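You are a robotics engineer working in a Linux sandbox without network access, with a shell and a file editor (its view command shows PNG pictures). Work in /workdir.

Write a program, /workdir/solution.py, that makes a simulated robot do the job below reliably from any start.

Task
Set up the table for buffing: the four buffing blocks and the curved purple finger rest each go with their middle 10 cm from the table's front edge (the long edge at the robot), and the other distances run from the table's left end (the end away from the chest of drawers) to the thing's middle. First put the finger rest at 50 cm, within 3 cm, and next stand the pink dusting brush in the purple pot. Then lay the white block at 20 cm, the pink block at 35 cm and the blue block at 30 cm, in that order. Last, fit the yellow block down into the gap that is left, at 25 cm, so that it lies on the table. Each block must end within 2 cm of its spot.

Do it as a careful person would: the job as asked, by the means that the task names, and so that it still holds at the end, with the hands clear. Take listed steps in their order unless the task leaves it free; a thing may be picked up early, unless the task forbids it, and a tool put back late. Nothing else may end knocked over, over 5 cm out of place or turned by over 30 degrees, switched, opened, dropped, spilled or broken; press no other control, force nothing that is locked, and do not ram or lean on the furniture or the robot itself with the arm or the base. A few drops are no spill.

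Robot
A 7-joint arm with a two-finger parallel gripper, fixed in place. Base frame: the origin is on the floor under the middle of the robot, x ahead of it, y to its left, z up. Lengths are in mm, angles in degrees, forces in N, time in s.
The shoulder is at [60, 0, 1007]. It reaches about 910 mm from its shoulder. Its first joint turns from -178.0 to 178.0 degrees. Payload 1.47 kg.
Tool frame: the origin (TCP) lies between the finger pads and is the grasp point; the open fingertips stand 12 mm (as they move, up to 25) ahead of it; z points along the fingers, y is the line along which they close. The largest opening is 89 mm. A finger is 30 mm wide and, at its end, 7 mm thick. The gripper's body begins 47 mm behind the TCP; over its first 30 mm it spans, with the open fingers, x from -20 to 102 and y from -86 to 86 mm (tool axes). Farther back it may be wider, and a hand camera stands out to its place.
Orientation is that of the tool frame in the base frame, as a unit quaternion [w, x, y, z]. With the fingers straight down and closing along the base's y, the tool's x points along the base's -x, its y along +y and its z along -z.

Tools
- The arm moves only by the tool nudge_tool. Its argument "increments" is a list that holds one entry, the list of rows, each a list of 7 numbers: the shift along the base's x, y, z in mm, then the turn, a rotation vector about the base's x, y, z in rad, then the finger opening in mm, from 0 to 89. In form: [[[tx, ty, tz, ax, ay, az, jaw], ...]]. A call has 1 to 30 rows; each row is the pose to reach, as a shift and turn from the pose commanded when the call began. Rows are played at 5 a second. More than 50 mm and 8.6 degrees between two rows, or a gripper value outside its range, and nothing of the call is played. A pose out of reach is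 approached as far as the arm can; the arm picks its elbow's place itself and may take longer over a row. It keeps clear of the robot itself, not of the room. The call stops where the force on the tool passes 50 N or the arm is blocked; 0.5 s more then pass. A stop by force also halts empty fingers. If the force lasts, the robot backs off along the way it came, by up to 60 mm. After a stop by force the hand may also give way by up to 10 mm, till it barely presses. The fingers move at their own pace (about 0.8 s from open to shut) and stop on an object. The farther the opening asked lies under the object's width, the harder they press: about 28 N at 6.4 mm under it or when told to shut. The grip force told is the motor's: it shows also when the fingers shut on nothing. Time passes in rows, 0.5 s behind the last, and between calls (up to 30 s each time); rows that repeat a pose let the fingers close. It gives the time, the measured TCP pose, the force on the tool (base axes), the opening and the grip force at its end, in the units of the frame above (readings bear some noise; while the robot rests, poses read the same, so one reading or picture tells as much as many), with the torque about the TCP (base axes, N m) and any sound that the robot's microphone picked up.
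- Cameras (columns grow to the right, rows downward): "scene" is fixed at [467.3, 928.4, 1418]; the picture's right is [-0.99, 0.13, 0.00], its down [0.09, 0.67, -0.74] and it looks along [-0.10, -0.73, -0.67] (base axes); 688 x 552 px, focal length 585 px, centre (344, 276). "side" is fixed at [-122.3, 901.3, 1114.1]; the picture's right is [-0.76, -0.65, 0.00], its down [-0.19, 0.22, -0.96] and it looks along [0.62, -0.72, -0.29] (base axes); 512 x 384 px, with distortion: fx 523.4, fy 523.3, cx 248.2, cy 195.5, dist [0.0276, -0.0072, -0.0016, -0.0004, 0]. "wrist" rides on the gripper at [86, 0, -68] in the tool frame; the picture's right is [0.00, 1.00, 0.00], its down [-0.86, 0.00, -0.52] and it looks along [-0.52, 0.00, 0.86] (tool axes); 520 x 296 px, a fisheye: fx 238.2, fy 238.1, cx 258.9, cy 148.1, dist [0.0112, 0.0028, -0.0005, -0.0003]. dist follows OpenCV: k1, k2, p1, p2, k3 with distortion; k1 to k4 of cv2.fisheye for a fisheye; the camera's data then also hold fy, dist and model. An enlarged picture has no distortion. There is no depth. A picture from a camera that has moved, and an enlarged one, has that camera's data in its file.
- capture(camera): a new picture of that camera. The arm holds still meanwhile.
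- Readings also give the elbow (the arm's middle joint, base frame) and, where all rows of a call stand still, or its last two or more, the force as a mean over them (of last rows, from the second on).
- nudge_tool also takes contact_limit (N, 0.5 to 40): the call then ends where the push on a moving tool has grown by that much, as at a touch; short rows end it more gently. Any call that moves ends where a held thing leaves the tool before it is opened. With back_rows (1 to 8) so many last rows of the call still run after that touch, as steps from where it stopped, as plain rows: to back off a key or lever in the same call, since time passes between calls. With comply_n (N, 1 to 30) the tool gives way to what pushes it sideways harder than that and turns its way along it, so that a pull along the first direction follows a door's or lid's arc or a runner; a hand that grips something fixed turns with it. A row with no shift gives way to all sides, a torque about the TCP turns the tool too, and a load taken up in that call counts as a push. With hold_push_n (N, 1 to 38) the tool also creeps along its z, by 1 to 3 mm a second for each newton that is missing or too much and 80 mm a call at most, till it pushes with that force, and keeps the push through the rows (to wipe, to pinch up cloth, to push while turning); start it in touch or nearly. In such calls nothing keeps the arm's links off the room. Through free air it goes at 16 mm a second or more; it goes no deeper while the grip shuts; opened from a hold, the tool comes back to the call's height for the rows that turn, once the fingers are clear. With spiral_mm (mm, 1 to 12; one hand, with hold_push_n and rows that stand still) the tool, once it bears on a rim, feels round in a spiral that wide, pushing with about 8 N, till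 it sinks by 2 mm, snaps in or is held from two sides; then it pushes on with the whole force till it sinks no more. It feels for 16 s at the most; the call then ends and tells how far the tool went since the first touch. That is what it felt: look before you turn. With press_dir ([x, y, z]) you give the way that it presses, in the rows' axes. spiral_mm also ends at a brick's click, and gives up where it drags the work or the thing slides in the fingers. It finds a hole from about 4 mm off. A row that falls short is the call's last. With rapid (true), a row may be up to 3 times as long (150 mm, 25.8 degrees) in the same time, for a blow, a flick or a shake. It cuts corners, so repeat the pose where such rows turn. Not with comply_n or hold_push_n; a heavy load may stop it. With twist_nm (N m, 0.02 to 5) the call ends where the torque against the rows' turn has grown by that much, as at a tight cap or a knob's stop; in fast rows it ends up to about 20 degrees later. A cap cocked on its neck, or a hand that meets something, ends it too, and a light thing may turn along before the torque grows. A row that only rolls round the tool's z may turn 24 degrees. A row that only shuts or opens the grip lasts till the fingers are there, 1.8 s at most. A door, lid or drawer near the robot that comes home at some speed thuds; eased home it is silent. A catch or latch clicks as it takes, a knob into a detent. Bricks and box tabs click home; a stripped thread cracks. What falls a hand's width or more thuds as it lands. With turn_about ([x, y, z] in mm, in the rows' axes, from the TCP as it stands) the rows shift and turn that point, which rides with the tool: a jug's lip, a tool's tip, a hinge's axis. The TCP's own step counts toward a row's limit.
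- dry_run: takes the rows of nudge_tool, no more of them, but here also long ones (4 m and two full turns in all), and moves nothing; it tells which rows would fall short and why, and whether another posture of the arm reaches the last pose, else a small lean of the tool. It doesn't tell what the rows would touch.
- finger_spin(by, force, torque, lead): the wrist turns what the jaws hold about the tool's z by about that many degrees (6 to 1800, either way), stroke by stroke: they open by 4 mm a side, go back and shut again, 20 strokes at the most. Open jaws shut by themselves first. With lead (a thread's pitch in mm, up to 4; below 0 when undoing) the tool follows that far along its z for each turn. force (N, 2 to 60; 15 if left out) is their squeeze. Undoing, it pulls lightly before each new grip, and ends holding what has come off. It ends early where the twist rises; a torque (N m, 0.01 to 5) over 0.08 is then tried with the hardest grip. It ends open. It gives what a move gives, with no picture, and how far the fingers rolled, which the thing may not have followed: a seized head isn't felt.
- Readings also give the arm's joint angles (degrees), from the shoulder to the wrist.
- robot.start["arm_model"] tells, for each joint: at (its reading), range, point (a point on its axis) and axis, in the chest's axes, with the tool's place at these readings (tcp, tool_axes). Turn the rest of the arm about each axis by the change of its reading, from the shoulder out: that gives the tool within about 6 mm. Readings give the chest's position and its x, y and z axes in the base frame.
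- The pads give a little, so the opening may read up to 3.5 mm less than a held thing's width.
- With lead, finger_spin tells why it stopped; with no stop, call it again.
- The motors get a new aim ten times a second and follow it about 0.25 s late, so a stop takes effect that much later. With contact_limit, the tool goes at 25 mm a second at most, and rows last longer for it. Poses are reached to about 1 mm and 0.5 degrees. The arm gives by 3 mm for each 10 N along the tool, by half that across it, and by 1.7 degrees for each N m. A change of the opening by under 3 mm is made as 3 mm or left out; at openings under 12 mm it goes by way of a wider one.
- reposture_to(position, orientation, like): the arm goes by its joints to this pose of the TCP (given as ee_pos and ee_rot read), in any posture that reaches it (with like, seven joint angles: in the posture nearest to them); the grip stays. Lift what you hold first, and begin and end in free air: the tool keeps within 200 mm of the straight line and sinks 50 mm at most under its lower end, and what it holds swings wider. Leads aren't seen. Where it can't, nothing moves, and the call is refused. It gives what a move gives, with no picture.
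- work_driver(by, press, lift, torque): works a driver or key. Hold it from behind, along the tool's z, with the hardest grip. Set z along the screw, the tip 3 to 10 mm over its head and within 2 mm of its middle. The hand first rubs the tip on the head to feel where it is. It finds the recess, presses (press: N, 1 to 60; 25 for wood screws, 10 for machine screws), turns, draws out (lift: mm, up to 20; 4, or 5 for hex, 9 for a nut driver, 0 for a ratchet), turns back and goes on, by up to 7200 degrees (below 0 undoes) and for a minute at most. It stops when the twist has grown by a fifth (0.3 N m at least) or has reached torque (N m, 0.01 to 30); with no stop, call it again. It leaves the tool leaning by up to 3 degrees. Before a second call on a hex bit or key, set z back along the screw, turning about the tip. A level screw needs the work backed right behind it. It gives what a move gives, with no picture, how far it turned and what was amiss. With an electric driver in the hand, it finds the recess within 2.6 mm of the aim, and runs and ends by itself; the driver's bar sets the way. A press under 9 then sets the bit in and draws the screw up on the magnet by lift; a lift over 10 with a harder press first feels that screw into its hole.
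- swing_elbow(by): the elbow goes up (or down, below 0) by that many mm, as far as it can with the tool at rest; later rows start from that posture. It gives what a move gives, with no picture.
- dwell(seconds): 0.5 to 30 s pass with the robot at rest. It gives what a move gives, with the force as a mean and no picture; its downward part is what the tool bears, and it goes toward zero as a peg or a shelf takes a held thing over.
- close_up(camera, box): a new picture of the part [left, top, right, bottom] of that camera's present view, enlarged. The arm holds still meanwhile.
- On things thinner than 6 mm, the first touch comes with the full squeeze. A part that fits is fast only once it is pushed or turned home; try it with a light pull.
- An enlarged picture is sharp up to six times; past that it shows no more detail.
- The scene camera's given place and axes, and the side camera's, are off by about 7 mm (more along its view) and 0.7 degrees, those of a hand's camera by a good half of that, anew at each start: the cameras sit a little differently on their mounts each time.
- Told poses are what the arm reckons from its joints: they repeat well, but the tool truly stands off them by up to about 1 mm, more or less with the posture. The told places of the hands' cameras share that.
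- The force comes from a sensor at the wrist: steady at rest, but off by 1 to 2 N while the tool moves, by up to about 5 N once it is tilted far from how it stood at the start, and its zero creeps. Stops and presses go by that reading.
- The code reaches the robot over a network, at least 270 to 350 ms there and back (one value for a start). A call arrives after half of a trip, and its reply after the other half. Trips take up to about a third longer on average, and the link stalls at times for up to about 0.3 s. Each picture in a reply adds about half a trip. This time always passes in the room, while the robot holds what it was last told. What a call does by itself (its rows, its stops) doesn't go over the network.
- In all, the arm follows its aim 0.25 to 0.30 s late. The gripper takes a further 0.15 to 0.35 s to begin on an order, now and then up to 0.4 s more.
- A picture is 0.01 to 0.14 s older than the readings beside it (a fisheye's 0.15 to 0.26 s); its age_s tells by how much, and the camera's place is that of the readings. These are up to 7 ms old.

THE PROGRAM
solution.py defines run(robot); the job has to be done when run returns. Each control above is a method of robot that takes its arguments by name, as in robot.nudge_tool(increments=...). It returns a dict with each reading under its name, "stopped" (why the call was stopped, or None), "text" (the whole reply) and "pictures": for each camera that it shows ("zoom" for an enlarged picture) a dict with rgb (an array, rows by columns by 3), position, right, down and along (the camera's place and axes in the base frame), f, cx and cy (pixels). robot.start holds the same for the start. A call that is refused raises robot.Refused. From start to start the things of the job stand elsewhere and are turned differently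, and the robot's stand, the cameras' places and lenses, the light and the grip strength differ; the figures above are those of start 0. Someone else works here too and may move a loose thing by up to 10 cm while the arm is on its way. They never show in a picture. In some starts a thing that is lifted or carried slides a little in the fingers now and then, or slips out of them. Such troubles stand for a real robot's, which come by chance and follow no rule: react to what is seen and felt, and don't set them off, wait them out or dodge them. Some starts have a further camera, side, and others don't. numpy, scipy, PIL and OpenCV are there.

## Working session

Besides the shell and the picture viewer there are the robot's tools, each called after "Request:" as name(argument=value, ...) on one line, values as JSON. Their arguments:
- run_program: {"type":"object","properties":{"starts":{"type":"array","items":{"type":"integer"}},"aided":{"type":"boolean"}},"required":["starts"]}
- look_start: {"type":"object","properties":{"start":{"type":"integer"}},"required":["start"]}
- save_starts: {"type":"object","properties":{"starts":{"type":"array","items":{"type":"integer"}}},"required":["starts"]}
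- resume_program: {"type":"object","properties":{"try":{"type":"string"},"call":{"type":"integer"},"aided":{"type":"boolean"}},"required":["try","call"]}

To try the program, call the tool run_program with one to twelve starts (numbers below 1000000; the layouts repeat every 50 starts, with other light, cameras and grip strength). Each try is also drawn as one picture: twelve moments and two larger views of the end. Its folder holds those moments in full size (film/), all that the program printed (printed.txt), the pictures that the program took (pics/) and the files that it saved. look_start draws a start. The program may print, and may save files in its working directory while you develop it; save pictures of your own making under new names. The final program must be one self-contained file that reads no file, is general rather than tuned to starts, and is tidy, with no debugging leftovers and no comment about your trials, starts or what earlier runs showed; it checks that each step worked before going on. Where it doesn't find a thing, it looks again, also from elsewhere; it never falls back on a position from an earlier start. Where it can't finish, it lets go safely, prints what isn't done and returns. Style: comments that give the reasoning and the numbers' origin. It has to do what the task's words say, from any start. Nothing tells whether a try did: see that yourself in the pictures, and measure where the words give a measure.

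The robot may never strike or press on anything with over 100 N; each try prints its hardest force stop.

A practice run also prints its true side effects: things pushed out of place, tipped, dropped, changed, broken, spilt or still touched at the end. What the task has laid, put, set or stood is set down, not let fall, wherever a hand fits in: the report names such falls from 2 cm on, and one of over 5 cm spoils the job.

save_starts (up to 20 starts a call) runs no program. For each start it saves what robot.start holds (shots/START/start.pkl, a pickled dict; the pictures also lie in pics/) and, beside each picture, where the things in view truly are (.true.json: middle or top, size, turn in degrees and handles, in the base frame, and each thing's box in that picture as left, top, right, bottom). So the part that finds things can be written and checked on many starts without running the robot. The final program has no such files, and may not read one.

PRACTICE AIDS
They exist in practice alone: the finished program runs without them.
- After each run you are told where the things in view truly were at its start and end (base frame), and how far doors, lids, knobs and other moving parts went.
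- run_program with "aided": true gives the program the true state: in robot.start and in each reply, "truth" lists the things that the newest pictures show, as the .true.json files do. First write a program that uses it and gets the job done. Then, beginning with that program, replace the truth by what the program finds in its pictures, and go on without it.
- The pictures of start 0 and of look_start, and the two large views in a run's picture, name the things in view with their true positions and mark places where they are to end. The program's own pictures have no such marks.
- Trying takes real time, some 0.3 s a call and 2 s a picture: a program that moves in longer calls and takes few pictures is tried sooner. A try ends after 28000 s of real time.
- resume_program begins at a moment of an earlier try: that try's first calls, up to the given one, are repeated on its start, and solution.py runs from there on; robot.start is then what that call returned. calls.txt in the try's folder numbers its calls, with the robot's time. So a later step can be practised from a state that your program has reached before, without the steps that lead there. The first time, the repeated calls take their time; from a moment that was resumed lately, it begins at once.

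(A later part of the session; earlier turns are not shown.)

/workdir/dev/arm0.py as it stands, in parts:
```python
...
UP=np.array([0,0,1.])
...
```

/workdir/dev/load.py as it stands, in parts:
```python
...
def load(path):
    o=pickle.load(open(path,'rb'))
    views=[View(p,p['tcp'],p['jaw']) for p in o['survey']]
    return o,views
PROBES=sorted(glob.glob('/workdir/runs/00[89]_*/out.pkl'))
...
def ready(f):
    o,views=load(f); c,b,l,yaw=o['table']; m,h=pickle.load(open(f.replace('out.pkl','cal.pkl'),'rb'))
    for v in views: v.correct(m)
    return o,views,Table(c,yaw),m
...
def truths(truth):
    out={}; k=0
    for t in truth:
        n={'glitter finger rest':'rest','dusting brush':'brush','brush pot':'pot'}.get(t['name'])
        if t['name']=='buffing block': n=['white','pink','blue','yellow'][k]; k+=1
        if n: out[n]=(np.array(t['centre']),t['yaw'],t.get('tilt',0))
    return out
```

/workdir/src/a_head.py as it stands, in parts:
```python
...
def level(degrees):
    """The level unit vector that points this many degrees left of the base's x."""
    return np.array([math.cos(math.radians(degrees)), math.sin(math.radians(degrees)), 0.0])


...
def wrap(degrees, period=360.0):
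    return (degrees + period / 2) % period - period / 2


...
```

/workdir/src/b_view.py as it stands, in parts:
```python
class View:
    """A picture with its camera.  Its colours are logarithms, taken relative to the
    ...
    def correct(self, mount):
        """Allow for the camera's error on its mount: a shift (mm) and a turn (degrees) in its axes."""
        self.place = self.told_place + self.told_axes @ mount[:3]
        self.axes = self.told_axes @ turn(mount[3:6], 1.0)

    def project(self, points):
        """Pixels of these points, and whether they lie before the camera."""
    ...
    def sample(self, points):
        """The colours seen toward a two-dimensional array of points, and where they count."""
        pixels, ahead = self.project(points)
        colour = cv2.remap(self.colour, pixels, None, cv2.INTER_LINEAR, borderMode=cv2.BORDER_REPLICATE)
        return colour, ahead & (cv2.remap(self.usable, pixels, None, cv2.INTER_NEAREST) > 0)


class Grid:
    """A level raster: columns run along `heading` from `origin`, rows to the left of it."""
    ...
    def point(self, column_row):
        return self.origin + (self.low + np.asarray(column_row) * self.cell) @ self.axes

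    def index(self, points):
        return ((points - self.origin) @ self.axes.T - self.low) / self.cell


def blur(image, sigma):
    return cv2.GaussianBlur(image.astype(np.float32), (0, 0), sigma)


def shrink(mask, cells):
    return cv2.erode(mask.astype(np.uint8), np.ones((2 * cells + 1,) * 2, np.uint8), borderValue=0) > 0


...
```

View /workdir/v/a.png

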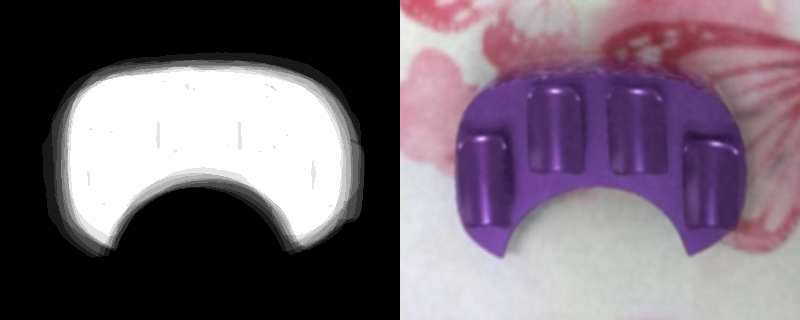

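```bash
cd /workdir; cat > src/c_shapes.py <<'E'
def inside(outline, step, border):
    """A lattice of points in a polygon, at least `border` from its sides."""
    outline = np.array(outline, np.float32)
    reach = np.arange(-(np.abs(outline).max() // step) * step, np.abs(outline).max() + 1, step)
    return np.array([p for p in itertools.product(reach, reach) if cv2.pointPolygonTest(outline, p, True) >= border])


def mirrored(half):
    """A polygon from its half on the left of its long axis."""
    return np.array(half + [(x, -y) for x, y in half[::-1] if y], float)


class Shape:
    """A thing as seen from above, about its middle.  `outline` shows at `level_at` above the
    table; each patch is (polygon, tint, tolerance) in the colours of a View."""

    def __init__(self, outline, level_at, height, period, patches, plain=False):
        self.outline, self.level_at, self.height = np.array(outline, float), level_at, height
        self.period, self.plain = period, plain
        self.patches = [(inside(polygon, 5.0, 2.5), np.array(tint), np.array(spread)) for polygon, tint, spread in patches]
        self.radius = np.linalg.norm(self.outline, axis=1).max()
        loop = np.vstack([self.outline, self.outline[:1]])
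        run = np.r_[0, np.cumsum(np.linalg.norm(np.diff(loop, axis=0), axis=1))]
        stations = np.linspace(0, run[-1], 57)[:-1] + run[-1] / 112
        self.rim = np.c_[np.interp(stations, run, loop[:, 0]), np.interp(stations, run, loop[:, 1])]
        sides = np.diff(loop, axis=0)[np.searchsorted(run, stations) - 1]
        self.normals = np.arctan2(-sides[:, 0], sides[:, 1])


# Outlines and tints were measured on the things themselves, in close views from above.
BAR = mirrored([(-47.5, 12.5), (47.5, 12.5)])
CRESCENT = mirrored([(-6, 0), (-7, 7), (-11, 16), (-16, 21), (-22, 24), (-20, 28), (-14, 33), (-5, 35.5),
                     (8, 35), (15, 32), (20, 25), (22, 14), (22.5, 0)])
HANDLE = mirrored([(-57, 6.5), (-33, 8), (-3, 6.2), (5.5, 6.5)])
FERRULE = mirrored([(5.5, 7), (22.5, 7.5)])
TUFT = mirrored([(22.5, 7.5), (35, 11), (46, 12.5), (55, 9.5), (60, 3)])
BRUSH = mirrored([(-57, 6.5), (-33, 8), (-3, 6.2), (5.5, 7), (22.5, 7.5), (35, 11), (46, 12.5), (55, 9.5), (60, 3)])
DISC = np.array([level(a)[:2] for a in range(0, 360, 15)])
POT_MOUTH = 27.0


def block(tint, spread):
    return Shape(BAR, 25, 25, 180, [(BAR, tint, spread)], plain=True)


SHAPES = {
    "finger rest": Shape(CRESCENT, 14, 22, 360, [(CRESCENT, (-0.7, 0.42, 0.62), (0.7, 0.12, 0.15))]),
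    "pot": Shape(POT_MOUTH * DISC, 80, 80, 1, [(POT_MOUTH * DISC, (-0.9, 0.23, 0.33), (0.7, 0.08, 0.08))]),
    "white block": block((0.08, 0.01, 0.02), (0.25, 0.035, 0.03)),
    "pink block": block((0.03, 0.30, 0.16), (0.25, 0.07, 0.04)),
    "blue block": block((-0.03, -0.22, 0.20), (0.3, 0.08, 0.07)),
    "yellow block": block((-0.15, 0.14, -0.63), (0.3, 0.08, 0.14)),
    "brush": Shape(BRUSH, 10, 25, 360, [(HANDLE, (0.0, 0.22, 0.13), (0.25, 0.06, 0.035)),
                                        (FERRULE, (-0.4, 0.22, -0.11), (0.5, 0.1, 0.08)),
                                        (TUFT, (0.03, 0.08, 0.065), (0.25, 0.04, 0.03))]),
}


class Thing:
    """Where a thing lies: the table point under its middle, and the heading of its own x."""

    def __init__(self, name, place, heading, score=0.0):
        self.name, self.shape = name, SHAPES[name]
        self.place, self.heading, self.score = np.array(place, float), heading, score

    def at(self, points, above=0.0):
        return self.place + np.asarray(points) @ np.array([level(self.heading), level(self.heading + 90)]) + above * UP


def evidence(views, grid, shape):
    """Layers for matching a shape, averaged over the views on the plane where its outline shows:
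    edge direction (two layers), edge strength, and the likeness to each patch's tint."""
    points = grid.points + shape.level_at * UP
    total, weight = 0.0, 0.0
    for view in views:
        colour, seen = view.sample(points)
        steep = (view.place[2] - points[..., 2]) / np.linalg.norm(points - view.place, axis=2)
        trust = (shrink(seen, 1) * np.clip(steep - 0.3, 0, 1) ** 2).astype(np.float32)[..., None]
        if not trust.any():
            continue
        smooth = blur(colour * [1, 1.5, 1.5], max(0.8 / grid.cell, 0.5))
        dx, dy = (cv2.Sobel(smooth, -1, *order) / (8 * grid.cell) for order in ((1, 0), (0, 1)))
        xx, yy, xy = (dx * dx).sum(2), (dy * dy).sum(2), (dx * dy).sum(2)
        size = np.sqrt(xx + yy) + 1e-6
        # Set against its surroundings, a faint edge counts nearly as much as a bold one.
        scale = 1 / (size * (blur(size, 3 / grid.cell) + 0.008))
        layers = [(xx - yy) * scale, 2 * xy * scale, np.minimum(size / 0.02, 1)]
        layers += [1 / (1 + (((colour - tint) / spread) ** 2).sum(2) / 4) ** 2 for _, tint, spread in shape.patches]
        total, weight = total + np.dstack(layers) * trust, weight + trust
    if not np.any(weight):
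        return np.zeros((3 + len(shape.patches), *grid.shape), np.float32)
    return np.ascontiguousarray(np.moveaxis(total / np.maximum(weight, 1e-3), 2, 0), np.float32)


def match(shape, layers, cell, poses):
    """How well the shape fits at each (column, row, angle); about 1 for a clear sighting."""
    angle = np.radians(poses[:, 2:])
    cos, sin = np.cos(angle) / cell, np.sin(angle) / cell

    def read(layer, points):
        columns = poses[:, :1] + cos * points[:, 0] - sin * points[:, 1]
        rows = poses[:, 1:2] + sin * points[:, 0] + cos * points[:, 1]
        return cv2.remap(layers[layer], columns.astype(np.float32), rows.astype(np.float32), cv2.INTER_LINEAR)

    double = 2 * (shape.normals + angle)
    edges = (read(0, shape.rim) * np.cos(double) + read(1, shape.rim) * np.sin(double)).mean(1)
    tints = np.prod([read(3 + k, points).mean(1) for k, (points, _, _) in enumerate(shape.patches)], axis=0)
    score = np.maximum(edges, 0) * tints ** (1 / len(shape.patches))
    if shape.plain:
        score *= 1 - 0.7 * read(2, shape.patches[0][0] * [0.95, 0.8]).mean(1)
    return score


def search(name, views, grid):
    """The best sighting of a thing within the grid (of 2 mm cells), refined to a fraction of a millimetre."""
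    shape = SHAPES[name]
    layers = evidence(views, grid, shape)
    # Only where the main tint shows nearby is it worth trying all the angles.
    likely = blur(layers[3], 2)
    if len(shape.patches) > 1:
        likely = np.minimum.reduce([cv2.dilate(blur(layer, 1), np.ones((31, 31), np.uint8)) for layer in layers[3:]])
    rows, columns = np.nonzero(likely[::2, ::2] > 0.25)
    if not len(rows):
        return Thing(name, grid.origin, 0.0)
    poses = np.array(np.broadcast_arrays(2.0 * columns[:, None], 2.0 * rows[:, None], np.arange(0, shape.period, 6)))
    poses = poses.reshape(3, -1).T
    soft = np.array([blur(layer, 0.8) for layer in layers])
    scores = np.concatenate([match(shape, soft, grid.cell, poses[k:k + 20000]) for k in range(0, len(poses), 20000)])
    sightings = []
    for _ in range(3):
        column, row, angle = poses[scores.argmax()]
        sightings.append(refine(Thing(name, grid.point((column, row)), grid.heading + angle), views))
        scores[np.hypot(poses[:, 0] - column, poses[:, 1] - row) * grid.cell < 12] = 0
    return max(sightings, key=lambda thing: thing.score)


def refine(thing, views):
    reach = thing.shape.radius + 20
    grid = Grid(thing.place, thing.heading, (-reach, reach), (-reach, reach), 0.8)
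    layers = evidence(views, grid, thing.shape)
    pose = np.array([*grid.index(thing.place), 0.0])
    for step in (2.0, 1.0, 0.4, 0.15):
        poses = pose + step * np.array(list(itertools.product(range(-3, 4), repeat=3)))
        scores = match(thing.shape, layers, grid.cell, poses)
        pose = poses[scores.argmax()]
    return Thing(thing.name, grid.point(pose[:2]), wrap(thing.heading + pose[2]), float(scores.max()))


E
cat >> dev/load.py <<'E'
FULL={'rest':'finger rest','brush':'brush','pot':'pot','white':'white block','pink':'pink block','blue':'blue block','yellow':'yellow block'}
def error(t,tr):
    c,yaw=tr[0],tr[1]
    if t.name=='finger rest': yaw+=56
    return np.array([*(t.place-c)[:2],wrap(t.heading-yaw,t.shape.period),t.score])
E
cat > dev/t7.py <<'E'
exec(open('/workdir/dev/load.py').read())
import collections
S=collections.defaultdict(list)
for f in PROBES:
    o,views,T,m=ready(f); tr=truths(o['start']['truth']); t0=time.time()
    for i,(n,x) in enumerate(tr.items()):
        name=FULL[n]; g=T.grid((0,1000),(0,600),2)
        t=search(name,views,g); S[n,'s'].append(error(t,x))
        nr=o['near'][i]
        for kind,p in (('n',nr[1]),('z',nr[2])):
            v=View(p,p['tcp'],p['jaw']); v.correct(m)
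            if n=='pot' and '77' in f: continue
            S[n,kind].append(error(search(name,[v],Grid(x[0]*[1,1,0]+760*UP+[11,-7,0],17,(-170,170),(-170,170),2)),x))
        # with the thing masked out: the best false match
        keep=[v.usable.copy() for v in views]
        for v in views:
            pts=np.vstack([t.at(t.shape.outline*1.2,h) for h in (0,t.shape.height)]); cv2.fillConvexPoly(v.usable,cv2.convexHull(v.project(pts)[0].astype(np.int32)),0)
        S[n,'false'].append([search(name,views,g).score,search(name,views[4:5],g).score,search(name,views[8:9],g).score])
        for v,k in zip(views,keep): v.usable=k
    print(round(time.time()-t0),end=' ')
print()
for k,v in S.items():
    v=np.array(v)
    if k[1]=='false': print(k,v.max(0))
    else: print(k,'mean',v.mean(0),'maxerr',np.abs(v[:,:3]).max(0),'minscore %.2f'%v[:,3].min())
E
python3 dev/t7.py
```

```text
24 24 23 24 24 24 24 22 24 24 
('rest', 's') mean [ 0.66 -0.88  0.05  0.73] maxerr [2.54 2.57 1.4 ] minscore 0.65
('rest', 'n') mean [-0.25 -0.78 -0.5   1.13] maxerr [2.31 2.27 2.4 ] minscore 0.96
('rest', 'z') mean [-1.02 -1.04 -0.35  1.21] maxerr [3.55 2.84 1.9 ] minscore 1.01
('rest', 'false') [0.   0.12 0.15]
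('brush', 's') mean [ 0.73  0.45 -0.61  0.51] maxerr [1.46 1.44 0.85] minscore 0.46
('brush', 'n') mean [0.8  0.22 0.15 0.9 ] maxerr [1.61 1.06 0.55] minscore 0.87
('brush', 'z') mean [ 0.17  0.47 -0.04  0.99] maxerr [1.49 1.35 0.55] minscore 0.97
('brush', 'false') [0.11 0.14 0.16]
('pot', 's') mean [ 0.29 -0.55 -0.12  0.81] maxerr [1.2  1.48 0.5 ] minscore 0.74
('pot', 'n') mean [-0.09 -0.85  0.09  1.1 ] maxerr [1.1  1.64 0.45] minscore 1.04
('pot', 'z') mean [-0.45 -0.91  0.15  1.24] maxerr [1.45 1.76 0.45] minscore 1.09
('pot', 'false') [0.   0.07 0.13]
('white', 's') mean [-0.08 -0.47 -0.06  0.86] maxerr [1.2  1.6  0.25] minscore 0.76
('white', 'n') mean [ 0.13 -0.75  0.01  1.17] maxerr [1.43 2.11 0.15] minscore 0.62
('white', 'z') mean [-0.29 -0.75 -0.    1.26] maxerr [1.77 2.26 0.25] minscore 0.64
('white', 'false') [0.25 0.31 0.2 ]
('pink', 's') mean [ 0.65 -0.09 -0.07  0.6 ] maxerr [1.6  1.   0.55] minscore 0.49
('pink', 'n') mean [ 0.52 -0.34  0.08  1.  ] maxerr [1.33 1.19 0.4 ] minscore 0.84
('pink', 'z') mean [-0.09 -0.65  0.16  1.14] maxerr [0.81 1.67 0.4 ] minscore 1.00
('pink', 'false') [0.03 0.05 0.04]
('blue', 's') mean [ 0.28 -0.03 -0.09  0.65] maxerr [0.8  0.92 0.4 ] minscore 0.42
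('blue', 'n') mean [ 0.43 -0.46 -0.13  1.02] maxerr [1.39 1.79 0.25] minscore 0.75
('blue', 'z') mean [-0.26 -0.75 -0.04  1.21] maxerr [1.16 2.05 0.3 ] minscore 0.81
('blue', 'false') [0. 0. 0.]
('yellow', 's') mean [ 0.29 -0.19  0.03  0.52] maxerr [1.12 0.8  0.15] minscore 0.46
('yellow', 'n') mean [ 0.95 -0.5  -0.34  0.69] maxerr [3.31 1.4  0.75] minscore 0.66
('yellow', 'z') mean [ 0.04 -0.68  0.04  0.72] maxerr [0.79 1.62 0.25] minscore 0.69
('yellow', 'false') [0.01 0.01 0.02]
```

```bash
cd /workdir; ls; wc -l src/*; cat src/a_head.py src/b_view.py
```

```text
dev
pics
runs
sheet.py
shots
solution.py
src
start0
tab.py
v
   53 src/a_head.py
  151 src/b_view.py
  148 src/c_shapes.py
   79 src/c_table.py
   49 src/d_relief.py
  480 total
import itertools
import math

import cv2
import numpy as np
from scipy import ndimage
from scipy.optimize import least_squares, minimize
from scipy.spatial.transform import Rotation

UP = np.array([0.0, 0.0, 1.0])


def unit(v):
    return v / np.linalg.norm(v, axis=-1, keepdims=True)


def turn(axis, degrees):
    return Rotation.from_rotvec(np.radians(degrees) * np.asarray(axis, float)).as_matrix()


def level(degrees):
    """The level unit vector that points this many degrees left of the base's x."""
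    return np.array([math.cos(math.radians(degrees)), math.sin(math.radians(degrees)), 0.0])


def bearing(v):
    return math.degrees(math.atan2(v[1], v[0]))


def wrap(degrees, period=360.0):
    return (degrees + period / 2) % period - period / 2


def hand(heading, pitch=0.0, roll=0.0):
    """Tool axes, fingers down.  The camera trails the heading and looks along it;
    pitch leans the wrist toward the heading, roll leans it to the heading's right."""
    return (turn(UP, heading) @ turn([1, 0, 0], roll) @ turn([0, 1, 0], pitch)
            @ np.diag([-1.0, 1.0, -1.0]))


def lead(jaw):
    """How far the fingertips stand ahead of the TCP; measured by touching a table."""
    return float(np.interp(jaw, [0, 14, 30, 40, 55, 70, 89], [24.2, 25.1, 25, 24.2, 22, 18.7, 12.3]))


def finger_boxes(jaw):
    """Pad, backing and knuckle of one finger as (x, y, z) spans in tool axes; y is mirrored."""
    face, tip = jaw / 2, lead(jaw)
    return [((-15, 15), (face, face + 7), (tip - 38, tip)),
            ((-11, 11), (face + 7, face + 13), (tip - 38, tip - 9)),
            ((-15, 15), (face + 2, face + 18), (tip - 58, tip - 34))]


class View:
    """A picture with its camera.  Its colours are logarithms, taken relative to the
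    cloth's pale ground, which cancels the exposure and the camera's colour cast."""

    def __init__(self, picture, tool=None, jaw=None):
        self.told_place = np.array(picture["position"], float)
        self.told_axes = np.array([picture[k] for k in ("right", "down", "along")], float).T
        self.place, self.axes = self.told_place, self.told_axes
        self.focus = np.array([picture["f"], picture.get("fy", picture["f"])], float)
        self.centre = np.array([picture["cx"], picture["cy"]], float)
        self.fisheye = picture["dist"] if picture.get("model") == "fisheye" else None
        self.rgb = np.asarray(picture["rgb"])
        self.usable = np.ones(self.rgb.shape[:2], np.uint8)
        if self.fisheye is not None:
            self._mask_lens_rim()
        if tool is not None:
            self._mask_fingers(*tool, jaw)
        self.colour = self._relative_colour()

    def _mask_lens_rim(self):
        rows, cols = np.indices(self.usable.shape)
        off_axis = np.hypot((cols - self.centre[0]) / self.focus[0], (rows - self.centre[1]) / self.focus[1])
        self.usable[off_axis > 1.03] = 0    # the lens circle ends at about 1.1 rad

    def _mask_fingers(self, tcp, axes, jaw):
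        margin = 6.0    # the camera's told place is good to about 4 mm
        links = ((-15, 15), (jaw / 2, jaw / 2 + 40), (-62, lead(jaw) - 50))
        for side, box in itertools.product((-1, 1), finger_boxes(jaw) + [links]):
            spans = [np.linspace(low - margin, high + margin, 4) for low, high in box]
            corners = np.array(list(itertools.product(*spans))) * [1, side, 1]
            pixels, _ = self.project(tcp + corners @ axes.T)
            cv2.fillConvexPoly(self.usable, cv2.convexHull(pixels.astype(np.int32)), 0)

    def _relative_colour(self):
        """Per pixel: brightness, redness (R over G) and blueness (B over G)."""
        logs = np.log(cv2.GaussianBlur(self.rgb.astype(np.float32), (0, 0), 0.6) + 8)
        colour = np.dstack([logs.mean(2), logs[..., 0] - logs[..., 1], logs[..., 2] - logs[..., 1]])
        # The ground is the commonest tint among the pale pixels that lie between blossoms.
        blossoms = self.blossoms(colour - np.median(colour[self.usable > 0], axis=0))
        span = self.focus[0] / 12
        between = (cv2.GaussianBlur(blossoms.astype(np.float32), (0, 0), span) > 0.08) & (self.usable > 0)
        if between.sum() < 500:
            between = self.usable > 0
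        pale = colour[between & (self.rgb.max(2) < 252)]
        pale = pale[pale[:, 0] >= np.median(pale[:, 0])]
        ground = np.median(pale[pale[:, 1] <= np.percentile(pale[:, 1], 60)], axis=0)
        return colour - ground

    @staticmethod
    def blossoms(colour):
        """The cloth's rose-red print; the wooden floor is as red but lacks blue."""
        return (colour[..., 1] > 0.25) & (colour[..., 2] > 0.02) & (colour[..., 2] < 0.6 * colour[..., 1]) \
            & (colour[..., 0] > -0.9)

    def correct(self, mount):
        """Allow for the camera's error on its mount: a shift (mm) and a turn (degrees) in its axes."""
        self.place = self.told_place + self.told_axes @ mount[:3]
        self.axes = self.told_axes @ turn(mount[3:6], 1.0)

    def project(self, points):
        """Pixels of these points, and whether they lie before the camera."""
        seen = ((points - self.place) @ self.axes).astype(np.float32)
        if self.fisheye is None:
            scale = 1 / np.maximum(seen[..., 2], 1.0)
        else:
            aside = np.maximum(np.hypot(seen[..., 0], seen[..., 1]), 1e-3)
            angle = np.arctan2(aside, seen[..., 2])
            scale = angle * np.polyval([*self.fisheye[::-1], 1.0], np.minimum(angle, 1.3) ** 2) / aside
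        return (seen[..., :2] * scale[..., None] * self.focus + self.centre).astype(np.float32), seen[..., 2] > 1

    def sample(self, points):
        """The colours seen toward a two-dimensional array of points, and where they count."""
        pixels, ahead = self.project(points)
        colour = cv2.remap(self.colour, pixels, None, cv2.INTER_LINEAR, borderMode=cv2.BORDER_REPLICATE)
        return colour, ahead & (cv2.remap(self.usable, pixels, None, cv2.INTER_NEAREST) > 0)


class Grid:
    """A level raster: columns run along `heading` from `origin`, rows to the left of it."""

    def __init__(self, origin, heading, columns, rows, cell):
        self.origin, self.heading, self.cell = np.array(origin, float), heading, cell
        self.axes = np.array([level(heading), level(heading + 90)])
        self.low = np.array([columns[0], rows[0]], float)
        self.across, self.up = np.meshgrid(np.arange(*columns, cell), np.arange(*rows, cell))
        self.points = self.origin + np.dstack([self.across, self.up]) @ self.axes
        self.shape = self.across.shape

    def point(self, column_row):
        return self.origin + (self.low + np.asarray(column_row) * self.cell) @ self.axes

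    def index(self, points):
        return ((points - self.origin) @ self.axes.T - self.low) / self.cell


def blur(image, sigma):
    return cv2.GaussianBlur(image.astype(np.float32), (0, 0), sigma)


def shrink(mask, cells):
    return cv2.erode(mask.astype(np.uint8), np.ones((2 * cells + 1,) * 2, np.uint8), borderValue=0) > 0


def calibrate(views, grid, mount, height_known):
    """Find the hand camera's error on its mount and the table's height: with both right,
    the cloth's print falls on the same place in all views.  Returns (mount, height)."""
    def prints(height, step=1):
        flat = [view.sample(grid.points[::step, ::step] * [1, 1, 0] + height * UP) for view in views]
        return [(colour[..., 1] - blur(colour[..., 1], 24 / (grid.cell * step)), seen) for colour, seen in flat]

    def agreement(height):
        flat = [np.clip(red, -0.2, 0.2) * seen for red, seen in prints(height, 3)]
        return float((sum(flat) ** 2).sum() / sum((red ** 2).sum() for red in flat))

    def misfit(guess, matches):
        for view in views:
            view.correct(guess)
        top = height if height_known else guess[6]
        gaps = []
        for pair in matches:
            ends = []
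            for view, rays in pair:
                rays = rays @ view.axes.T
                ends.append(view.place[:2] + rays[:, :2] * ((top - view.place[2]) / rays[:, 2:]))
            gaps.append((ends[0] - ends[1]).ravel())
        # The maker's tolerances (4 mm, 0.4 degrees) hold what the views leave open.
        return np.concatenate(gaps + [guess[:3] / 4, guess[3:6] / 0.4])

    for view in views:
        view.correct(mount)
    height = grid.origin[2]
    if not height_known:
        height = max(height + np.arange(-80, 81, 8), key=agreement)
    for _ in range(2):
        flat = [(np.clip(128 + 300 * red, 0, 255).astype(np.uint8), shrink(seen, 9)) for red, seen in prints(height)]
        matches = []
        for (a, (image_a, seen_a)), (b, (image_b, seen_b)) in itertools.combinations(zip(views, flat), 2):
            marks = cv2.goodFeaturesToTrack(image_a, 60, 0.08, 12, mask=(seen_a & seen_b).astype(np.uint8), blockSize=9)
            if marks is None:
                continue
            found, good, error = cv2.calcOpticalFlowPyrLK(image_a, image_b, marks, None, winSize=(17, 17), maxLevel=1)
            good = (good[:, 0] > 0) & (error[:, 0] < 12) & (np.linalg.norm(found - marks, axis=2)[:, 0] < 8)
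            places = [grid.point(cells[good, 0]) * [1, 1, 0] + height * UP for cells in (marks, found)]
            matches.append([(view, (place - view.place) @ view.axes) for view, place in zip((a, b), places)])
        fit = least_squares(misfit, [*mount, height], args=(matches,), loss="cauchy", f_scale=1.0)
        mount, height = fit.x[:6], fit.x[6]
        for view in views:
            view.correct(mount)
    return mount, height
```

```bash
cd /workdir; cat src/c_table.py src/c_shapes.py src/d_relief.py
```

```text
USUAL_HEIGHT = 760.0            # a desk's usual height; the first guess, then measured


class Table:
    """The front left corner of the top, and the heading from the front edge toward the back."""

    def __init__(self, corner, heading):
        self.corner, self.heading = np.array(corner, float), heading
        self.back, self.right = level(heading), level(heading - 90)
        self.height = self.corner[2]

    def at(self, from_left, from_front, above=0.0):
        return self.corner + from_left * self.right + from_front * self.back + above * UP

    def measure(self, point):
        return (point - self.corner) @ np.array([self.right, self.back]).T

    def grid(self, from_left, from_front, cell):
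        return Grid(self.corner, self.heading - 90, from_left, from_front, cell)


def spot_table(views):
    """Roughly place the table.  Its front edge is the line with blossom print behind it
    and none toward the robot; its left end is where that print stops."""
    room = Grid(USUAL_HEIGHT * UP, 0, (-1500, 1500), (-1500, 1500), 5)
    votes, weight = np.zeros((2, *room.shape), np.float32)
    for view in views:
        colour, seen = view.sample(room.points)
        density = blur(view.blossoms(colour) & seen, 8) / np.maximum(blur(seen, 8), 0.1)
        floor = (colour[..., 2] < -0.1) & (colour[..., 1] > 0.08) & (colour[..., 0] < -0.1) | (colour[..., 0] < -1.0)
        # The print covers a fifth of the cloth, in patches, so a bare spot says little.
        votes += seen * np.where(floor, -1, np.clip(density / 0.05 - 0.3, -1, 1))
        weight += seen
    votes /= np.maximum(weight, 1)
    band, best = 20, (0.0, None)
    for heading in range(-180, 180):
        grid = Grid(room.origin, heading - 90, (-1200, 800), (-200, 900), 10)
        turned = cv2.remap(votes, room.index(grid.points).astype(np.float32), None, cv2.INTER_LINEAR)
        total = np.cumsum(turned.sum(1))
        behind, before = total[2 * band:] - total[band:-band], total[band:-band] - total[:-2 * band]
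        step = np.minimum(behind - before, 4 * behind)
        row = step.argmax() + band
        if step.max() > best[0]:
            from_right = np.cumsum(turned[row + 2:row + 30, ::-1].sum(0))
            best = step.max(), Table(grid.point((grid.shape[1] - 1 - from_right.argmax(), row)), heading)
    spot_table.info = best[0]
    return best[1] if best[0] > 600 else None    # 600: about 15 cm of edge seen from both sides


def trace_table(views, rough):
    """Fit the front edge and the left end where the bright cloth gives way to the darker
    floor.  Returns the table, or None if either step in brightness is not there."""
    def strongest_step(grid):
        """The row of the grid at which it gets brighter for good, and by how much."""
        steps, counts = 0.0, 0.0
        for view in views:
            colour, seen = view.sample(grid.points)
            bright, both = colour[..., 0], seen[6:] & seen[:-6]
            steps += (np.clip(bright[6:] - bright[:-6], -0.35, 0.35) * both).sum(1)
            counts += both.sum(1)
        # A row that less than one view's worth of pixels covers can't win.
        profile = ndimage.gaussian_filter1d(steps / np.maximum(counts, grid.shape[1]), 1.5)
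        return profile.max(), grid.low[1] + (profile.argmax() + 3) * grid.cell

    def front(heading):
        return strongest_step(Grid(rough.at(450, 0), heading - 90, (-350, 350), (-90, 90), 1.5))

    heading = rough.heading
    for reach, step in ((8, 1.0), (1, 0.1)):
        heading = max(heading + np.arange(-reach, reach + step / 2, step), key=lambda h: front(h)[0])
    front_step, inward = front(heading)
    corner = rough.at(450, 0) + inward * level(heading) - 450 * level(heading - 90)
    left_step, inward = strongest_step(Grid(corner, heading + 180, (-330, -20), (-200, 200), 1.5))
    trace_table.info = front_step, left_step
    if min(front_step, left_step) < 0.08:
        return None
    return Table(corner + inward * level(heading - 90), heading)


def inside(outline, step, border):
    """A lattice of points in a polygon, at least `border` from its sides."""
    outline = np.array(outline, np.float32)
    reach = np.arange(-(np.abs(outline).max() // step) * step, np.abs(outline).max() + 1, step)
    return np.array([p for p in itertools.product(reach, reach) if cv2.pointPolygonTest(outline, p, True) >= border])


def mirrored(half):
    """A polygon from its half on the left of its long axis."""
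    return np.array(half + [(x, -y) for x, y in half[::-1] if y], float)


class Shape:
    """A thing as seen from above, about its middle.  `outline` shows at `level_at` above the
    table; each patch is (polygon, tint, tolerance) in the colours of a View."""

    def __init__(self, outline, level_at, height, period, patches, plain=False):
        self.outline, self.level_at, self.height = np.array(outline, float), level_at, height
        self.period, self.plain = period, plain
        self.patches = [(inside(polygon, 5.0, 2.5), np.array(tint), np.array(spread)) for polygon, tint, spread in patches]
        self.radius = np.linalg.norm(self.outline, axis=1).max()
        loop = np.vstack([self.outline, self.outline[:1]])
        run = np.r_[0, np.cumsum(np.linalg.norm(np.diff(loop, axis=0), axis=1))]
        stations = np.linspace(0, run[-1], 57)[:-1] + run[-1] / 112
        self.rim = np.c_[np.interp(stations, run, loop[:, 0]), np.interp(stations, run, loop[:, 1])]
        sides = np.diff(loop, axis=0)[np.searchsorted(run, stations) - 1]
        self.normals = np.arctan2(-sides[:, 0], sides[:, 1])


# Outlines and tints were measured on the things themselves, in close views from above.
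BAR = mirrored([(-47.5, 12.5), (47.5, 12.5)])
CRESCENT = mirrored([(-6, 0), (-7, 7), (-11, 16), (-16, 21), (-22, 24), (-20, 28), (-14, 33), (-5, 35.5),
                     (8, 35), (15, 32), (20, 25), (22, 14), (22.5, 0)])
HANDLE = mirrored([(-57, 6.5), (-33, 8), (-3, 6.2), (5.5, 6.5)])
FERRULE = mirrored([(5.5, 7), (22.5, 7.5)])
TUFT = mirrored([(22.5, 7.5), (35, 11), (46, 12.5), (55, 9.5), (60, 3)])
BRUSH = mirrored([(-57, 6.5), (-33, 8), (-3, 6.2), (5.5, 7), (22.5, 7.5), (35, 11), (46, 12.5), (55, 9.5), (60, 3)])
DISC = np.array([level(a)[:2] for a in range(0, 360, 15)])
POT_MOUTH = 27.0


def block(tint, spread):
    return Shape(BAR, 25, 25, 180, [(BAR, tint, spread)], plain=True)


SHAPES = {
    "finger rest": Shape(CRESCENT, 14, 22, 360, [(CRESCENT, (-0.7, 0.42, 0.62), (0.7, 0.12, 0.15))]),
    "pot": Shape(POT_MOUTH * DISC, 80, 80, 1, [(POT_MOUTH * DISC, (-0.9, 0.23, 0.33), (0.7, 0.08, 0.08))]),
    "white block": block((0.08, 0.01, 0.02), (0.25, 0.035, 0.03)),
    "pink block": block((0.03, 0.30, 0.16), (0.25, 0.07, 0.04)),
    "blue block": block((-0.03, -0.22, 0.20), (0.3, 0.08, 0.07)),
    "yellow block": block((-0.15, 0.14, -0.63), (0.3, 0.08, 0.14)),
    "brush": Shape(BRUSH, 10, 25, 360, [(HANDLE, (0.0, 0.22, 0.13), (0.25, 0.06, 0.035)),
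                                        (FERRULE, (-0.4, 0.22, -0.11), (0.5, 0.1, 0.08)),
                                        (TUFT, (0.03, 0.08, 0.065), (0.25, 0.04, 0.03))]),
}


class Thing:
    """Where a thing lies: the table point under its middle, and the heading of its own x."""

    def __init__(self, name, place, heading, score=0.0):
        self.name, self.shape = name, SHAPES[name]
        self.place, self.heading, self.score = np.array(place, float), heading, score

    def at(self, points, above=0.0):
        return self.place + np.asarray(points) @ np.array([level(self.heading), level(self.heading + 90)]) + above * UP


def evidence(views, grid, shape):
    """Layers for matching a shape, averaged over the views on the plane where its outline shows:
    edge direction (two layers), edge strength, and the likeness to each patch's tint."""
    points = grid.points + shape.level_at * UP
    total, weight = 0.0, 0.0
    for view in views:
        colour, seen = view.sample(points)
        steep = (view.place[2] - points[..., 2]) / np.linalg.norm(points - view.place, axis=2)
        trust = (shrink(seen, 1) * np.clip(steep - 0.3, 0, 1) ** 2).astype(np.float32)[..., None]
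        if not trust.any():
            continue
        smooth = blur(colour * [1, 1.5, 1.5], max(0.8 / grid.cell, 0.5))
        dx, dy = (cv2.Sobel(smooth, -1, *order) / (8 * grid.cell) for order in ((1, 0), (0, 1)))
        xx, yy, xy = (dx * dx).sum(2), (dy * dy).sum(2), (dx * dy).sum(2)
        size = np.sqrt(xx + yy) + 1e-6
        # Set against its surroundings, a faint edge counts nearly as much as a bold one.
        scale = 1 / (size * (blur(size, 3 / grid.cell) + 0.008))
        layers = [(xx - yy) * scale, 2 * xy * scale, np.minimum(size / 0.02, 1)]
        layers += [1 / (1 + (((colour - tint) / spread) ** 2).sum(2) / 4) ** 2 for _, tint, spread in shape.patches]
        total, weight = total + np.dstack(layers) * trust, weight + trust
    if not np.any(weight):
        return np.zeros((3 + len(shape.patches), *grid.shape), np.float32)
    return np.ascontiguousarray(np.moveaxis(total / np.maximum(weight, 1e-3), 2, 0), np.float32)


def match(shape, layers, cell, poses):
    """How well the shape fits at each (column, row, angle); about 1 for a clear sighting."""
    angle = np.radians(poses[:, 2:])
    cos, sin = np.cos(angle) / cell, np.sin(angle) / cell

    def read(layer, points):
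        columns = poses[:, :1] + cos * points[:, 0] - sin * points[:, 1]
        rows = poses[:, 1:2] + sin * points[:, 0] + cos * points[:, 1]
        return cv2.remap(layers[layer], columns.astype(np.float32), rows.astype(np.float32), cv2.INTER_LINEAR)

    double = 2 * (shape.normals + angle)
    edges = (read(0, shape.rim) * np.cos(double) + read(1, shape.rim) * np.sin(double)).mean(1)
    tints = np.prod([read(3 + k, points).mean(1) for k, (points, _, _) in enumerate(shape.patches)], axis=0)
    score = np.maximum(edges, 0) * tints ** (1 / len(shape.patches))
    if shape.plain:
        score *= 1 - 0.7 * read(2, shape.patches[0][0] * [0.95, 0.8]).mean(1)
    return score


def search(name, views, grid):
    """The best sighting of a thing within the grid (of 2 mm cells), refined to a fraction of a millimetre."""
    shape = SHAPES[name]
    layers = evidence(views, grid, shape)
    # Only where the main tint shows nearby is it worth trying all the angles.
    likely = blur(layers[3], 2)
    if len(shape.patches) > 1:
        likely = np.minimum.reduce([cv2.dilate(blur(layer, 1), np.ones((31, 31), np.uint8)) for layer in layers[3:]])
    rows, columns = np.nonzero(likely[::2, ::2] > 0.25)
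    if not len(rows):
        return Thing(name, grid.origin, 0.0)
    poses = np.array(np.broadcast_arrays(2.0 * columns[:, None], 2.0 * rows[:, None], np.arange(0, shape.period, 6)))
    poses = poses.reshape(3, -1).T
    soft = np.array([blur(layer, 0.8) for layer in layers])
    scores = np.concatenate([match(shape, soft, grid.cell, poses[k:k + 20000]) for k in range(0, len(poses), 20000)])
    sightings = []
    for _ in range(3):
        column, row, angle = poses[scores.argmax()]
        sightings.append(refine(Thing(name, grid.point((column, row)), grid.heading + angle), views))
        scores[np.hypot(poses[:, 0] - column, poses[:, 1] - row) * grid.cell < 12] = 0
    return max(sightings, key=lambda thing: thing.score)


def refine(thing, views):
    reach = thing.shape.radius + 20
    grid = Grid(thing.place, thing.heading, (-reach, reach), (-reach, reach), 0.8)
    layers = evidence(views, grid, thing.shape)
    pose = np.array([*grid.index(thing.place), 0.0])
    for step in (2.0, 1.0, 0.4, 0.15):
        poses = pose + step * np.array(list(itertools.product(range(-3, 4), repeat=3)))
        scores = match(thing.shape, layers, grid.cell, poses)
        pose = poses[scores.argmax()]
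    return Thing(thing.name, grid.point(pose[:2]), wrap(thing.heading + pose[2]), float(scores.max()))


def bare_cloth(views, grid):
    """Per view, where on the table's plane it sees bare cloth.  Cloth looks alike from
    everywhere, whereas the image of anything that stands on it shifts with the viewpoint."""
    flat = []
    for view in views:
        colour, seen = view.sample(grid.points)
        colour = blur(colour, 0.8)
        detail = colour - blur(colour, 5)
        steep = (view.place[2] - grid.origin[2]) / np.linalg.norm(grid.points - view.place, axis=2)
        flat.append((colour, detail, blur((detail ** 2).sum(2), 2), shrink(seen, 2) & (steep > 0.42)))
    agreed, compared = np.zeros((2, len(views), *grid.shape))
    for a, b in itertools.combinations(range(len(views)), 2):
        (colour_a, detail_a, energy_a, seen_a), (colour_b, detail_b, energy_b, seen_b) = flat[a], flat[b]
        gap = blur(((detail_a - detail_b) ** 2).sum(2), 2)
        tint = blur(np.abs(colour_a - colour_b)[..., 1:].sum(2), 1.5)
        bright, red, blue = np.moveaxis(colour_a + colour_b, 2, 0) / 2
        # Plain surfaces agree by chance, so they count only if they have the ground's tint.
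        printed = (gap < 0.2 * (energy_a + energy_b)) & (np.minimum(energy_a, energy_b) > 0.025 ** 2)
        plain = (gap < 0.025 ** 2) & (red < 0.04) & (blue < 0.04)
        like_cloth = (bright > -0.8) & (red > -0.08) & (blue < 0.07 + 0.45 * np.maximum(red, 0))
        agreed[[a, b]] += seen_a & seen_b & (tint < 0.07) & like_cloth & (printed | plain)
        compared[[a, b]] += seen_a & seen_b
    masks = []
    for count, total in zip(agreed, compared):
        covered = (count < np.where(total > 3, 2, 1)) & (total > 0)
        covered = cv2.morphologyEx(covered.astype(np.uint8), cv2.MORPH_CLOSE, np.ones((7, 7), np.uint8))
        masks.append((covered == 0, total > 0))
    return masks


def relief(views, table):
    fine = table.grid((5, 1150), (5, 720), 2.5)
    grid = table.grid((0, 1100), (0, 640), 5)
    masks = bare_cloth(views, fine)
    relief.masks = masks
    heights, standing = np.zeros(grid.shape, np.float32), np.ones(grid.shape, bool)
    for above in range(5, 125, 5):
        clear, hidden = np.zeros((2, *grid.shape))
        for view, (bare, seen) in zip(views, masks):
            reach = (view.place[2] - table.height) / (view.place[2] - table.height - above)
            cells = fine.index(view.place + (grid.points + above * UP - view.place) * reach).astype(np.float32)
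            state = cv2.remap((seen * (1 + bare)).astype(np.uint8), cells, None, cv2.INTER_NEAREST)
            clear += state == 2
            hidden += state == 1
        standing &= (clear <= 0.26 * hidden) & ((hidden > 0) | (above > 5))
        heights[standing] = above
    return grid, cv2.morphologyEx(heights, cv2.MORPH_OPEN, np.ones((3, 3), np.uint8))
```

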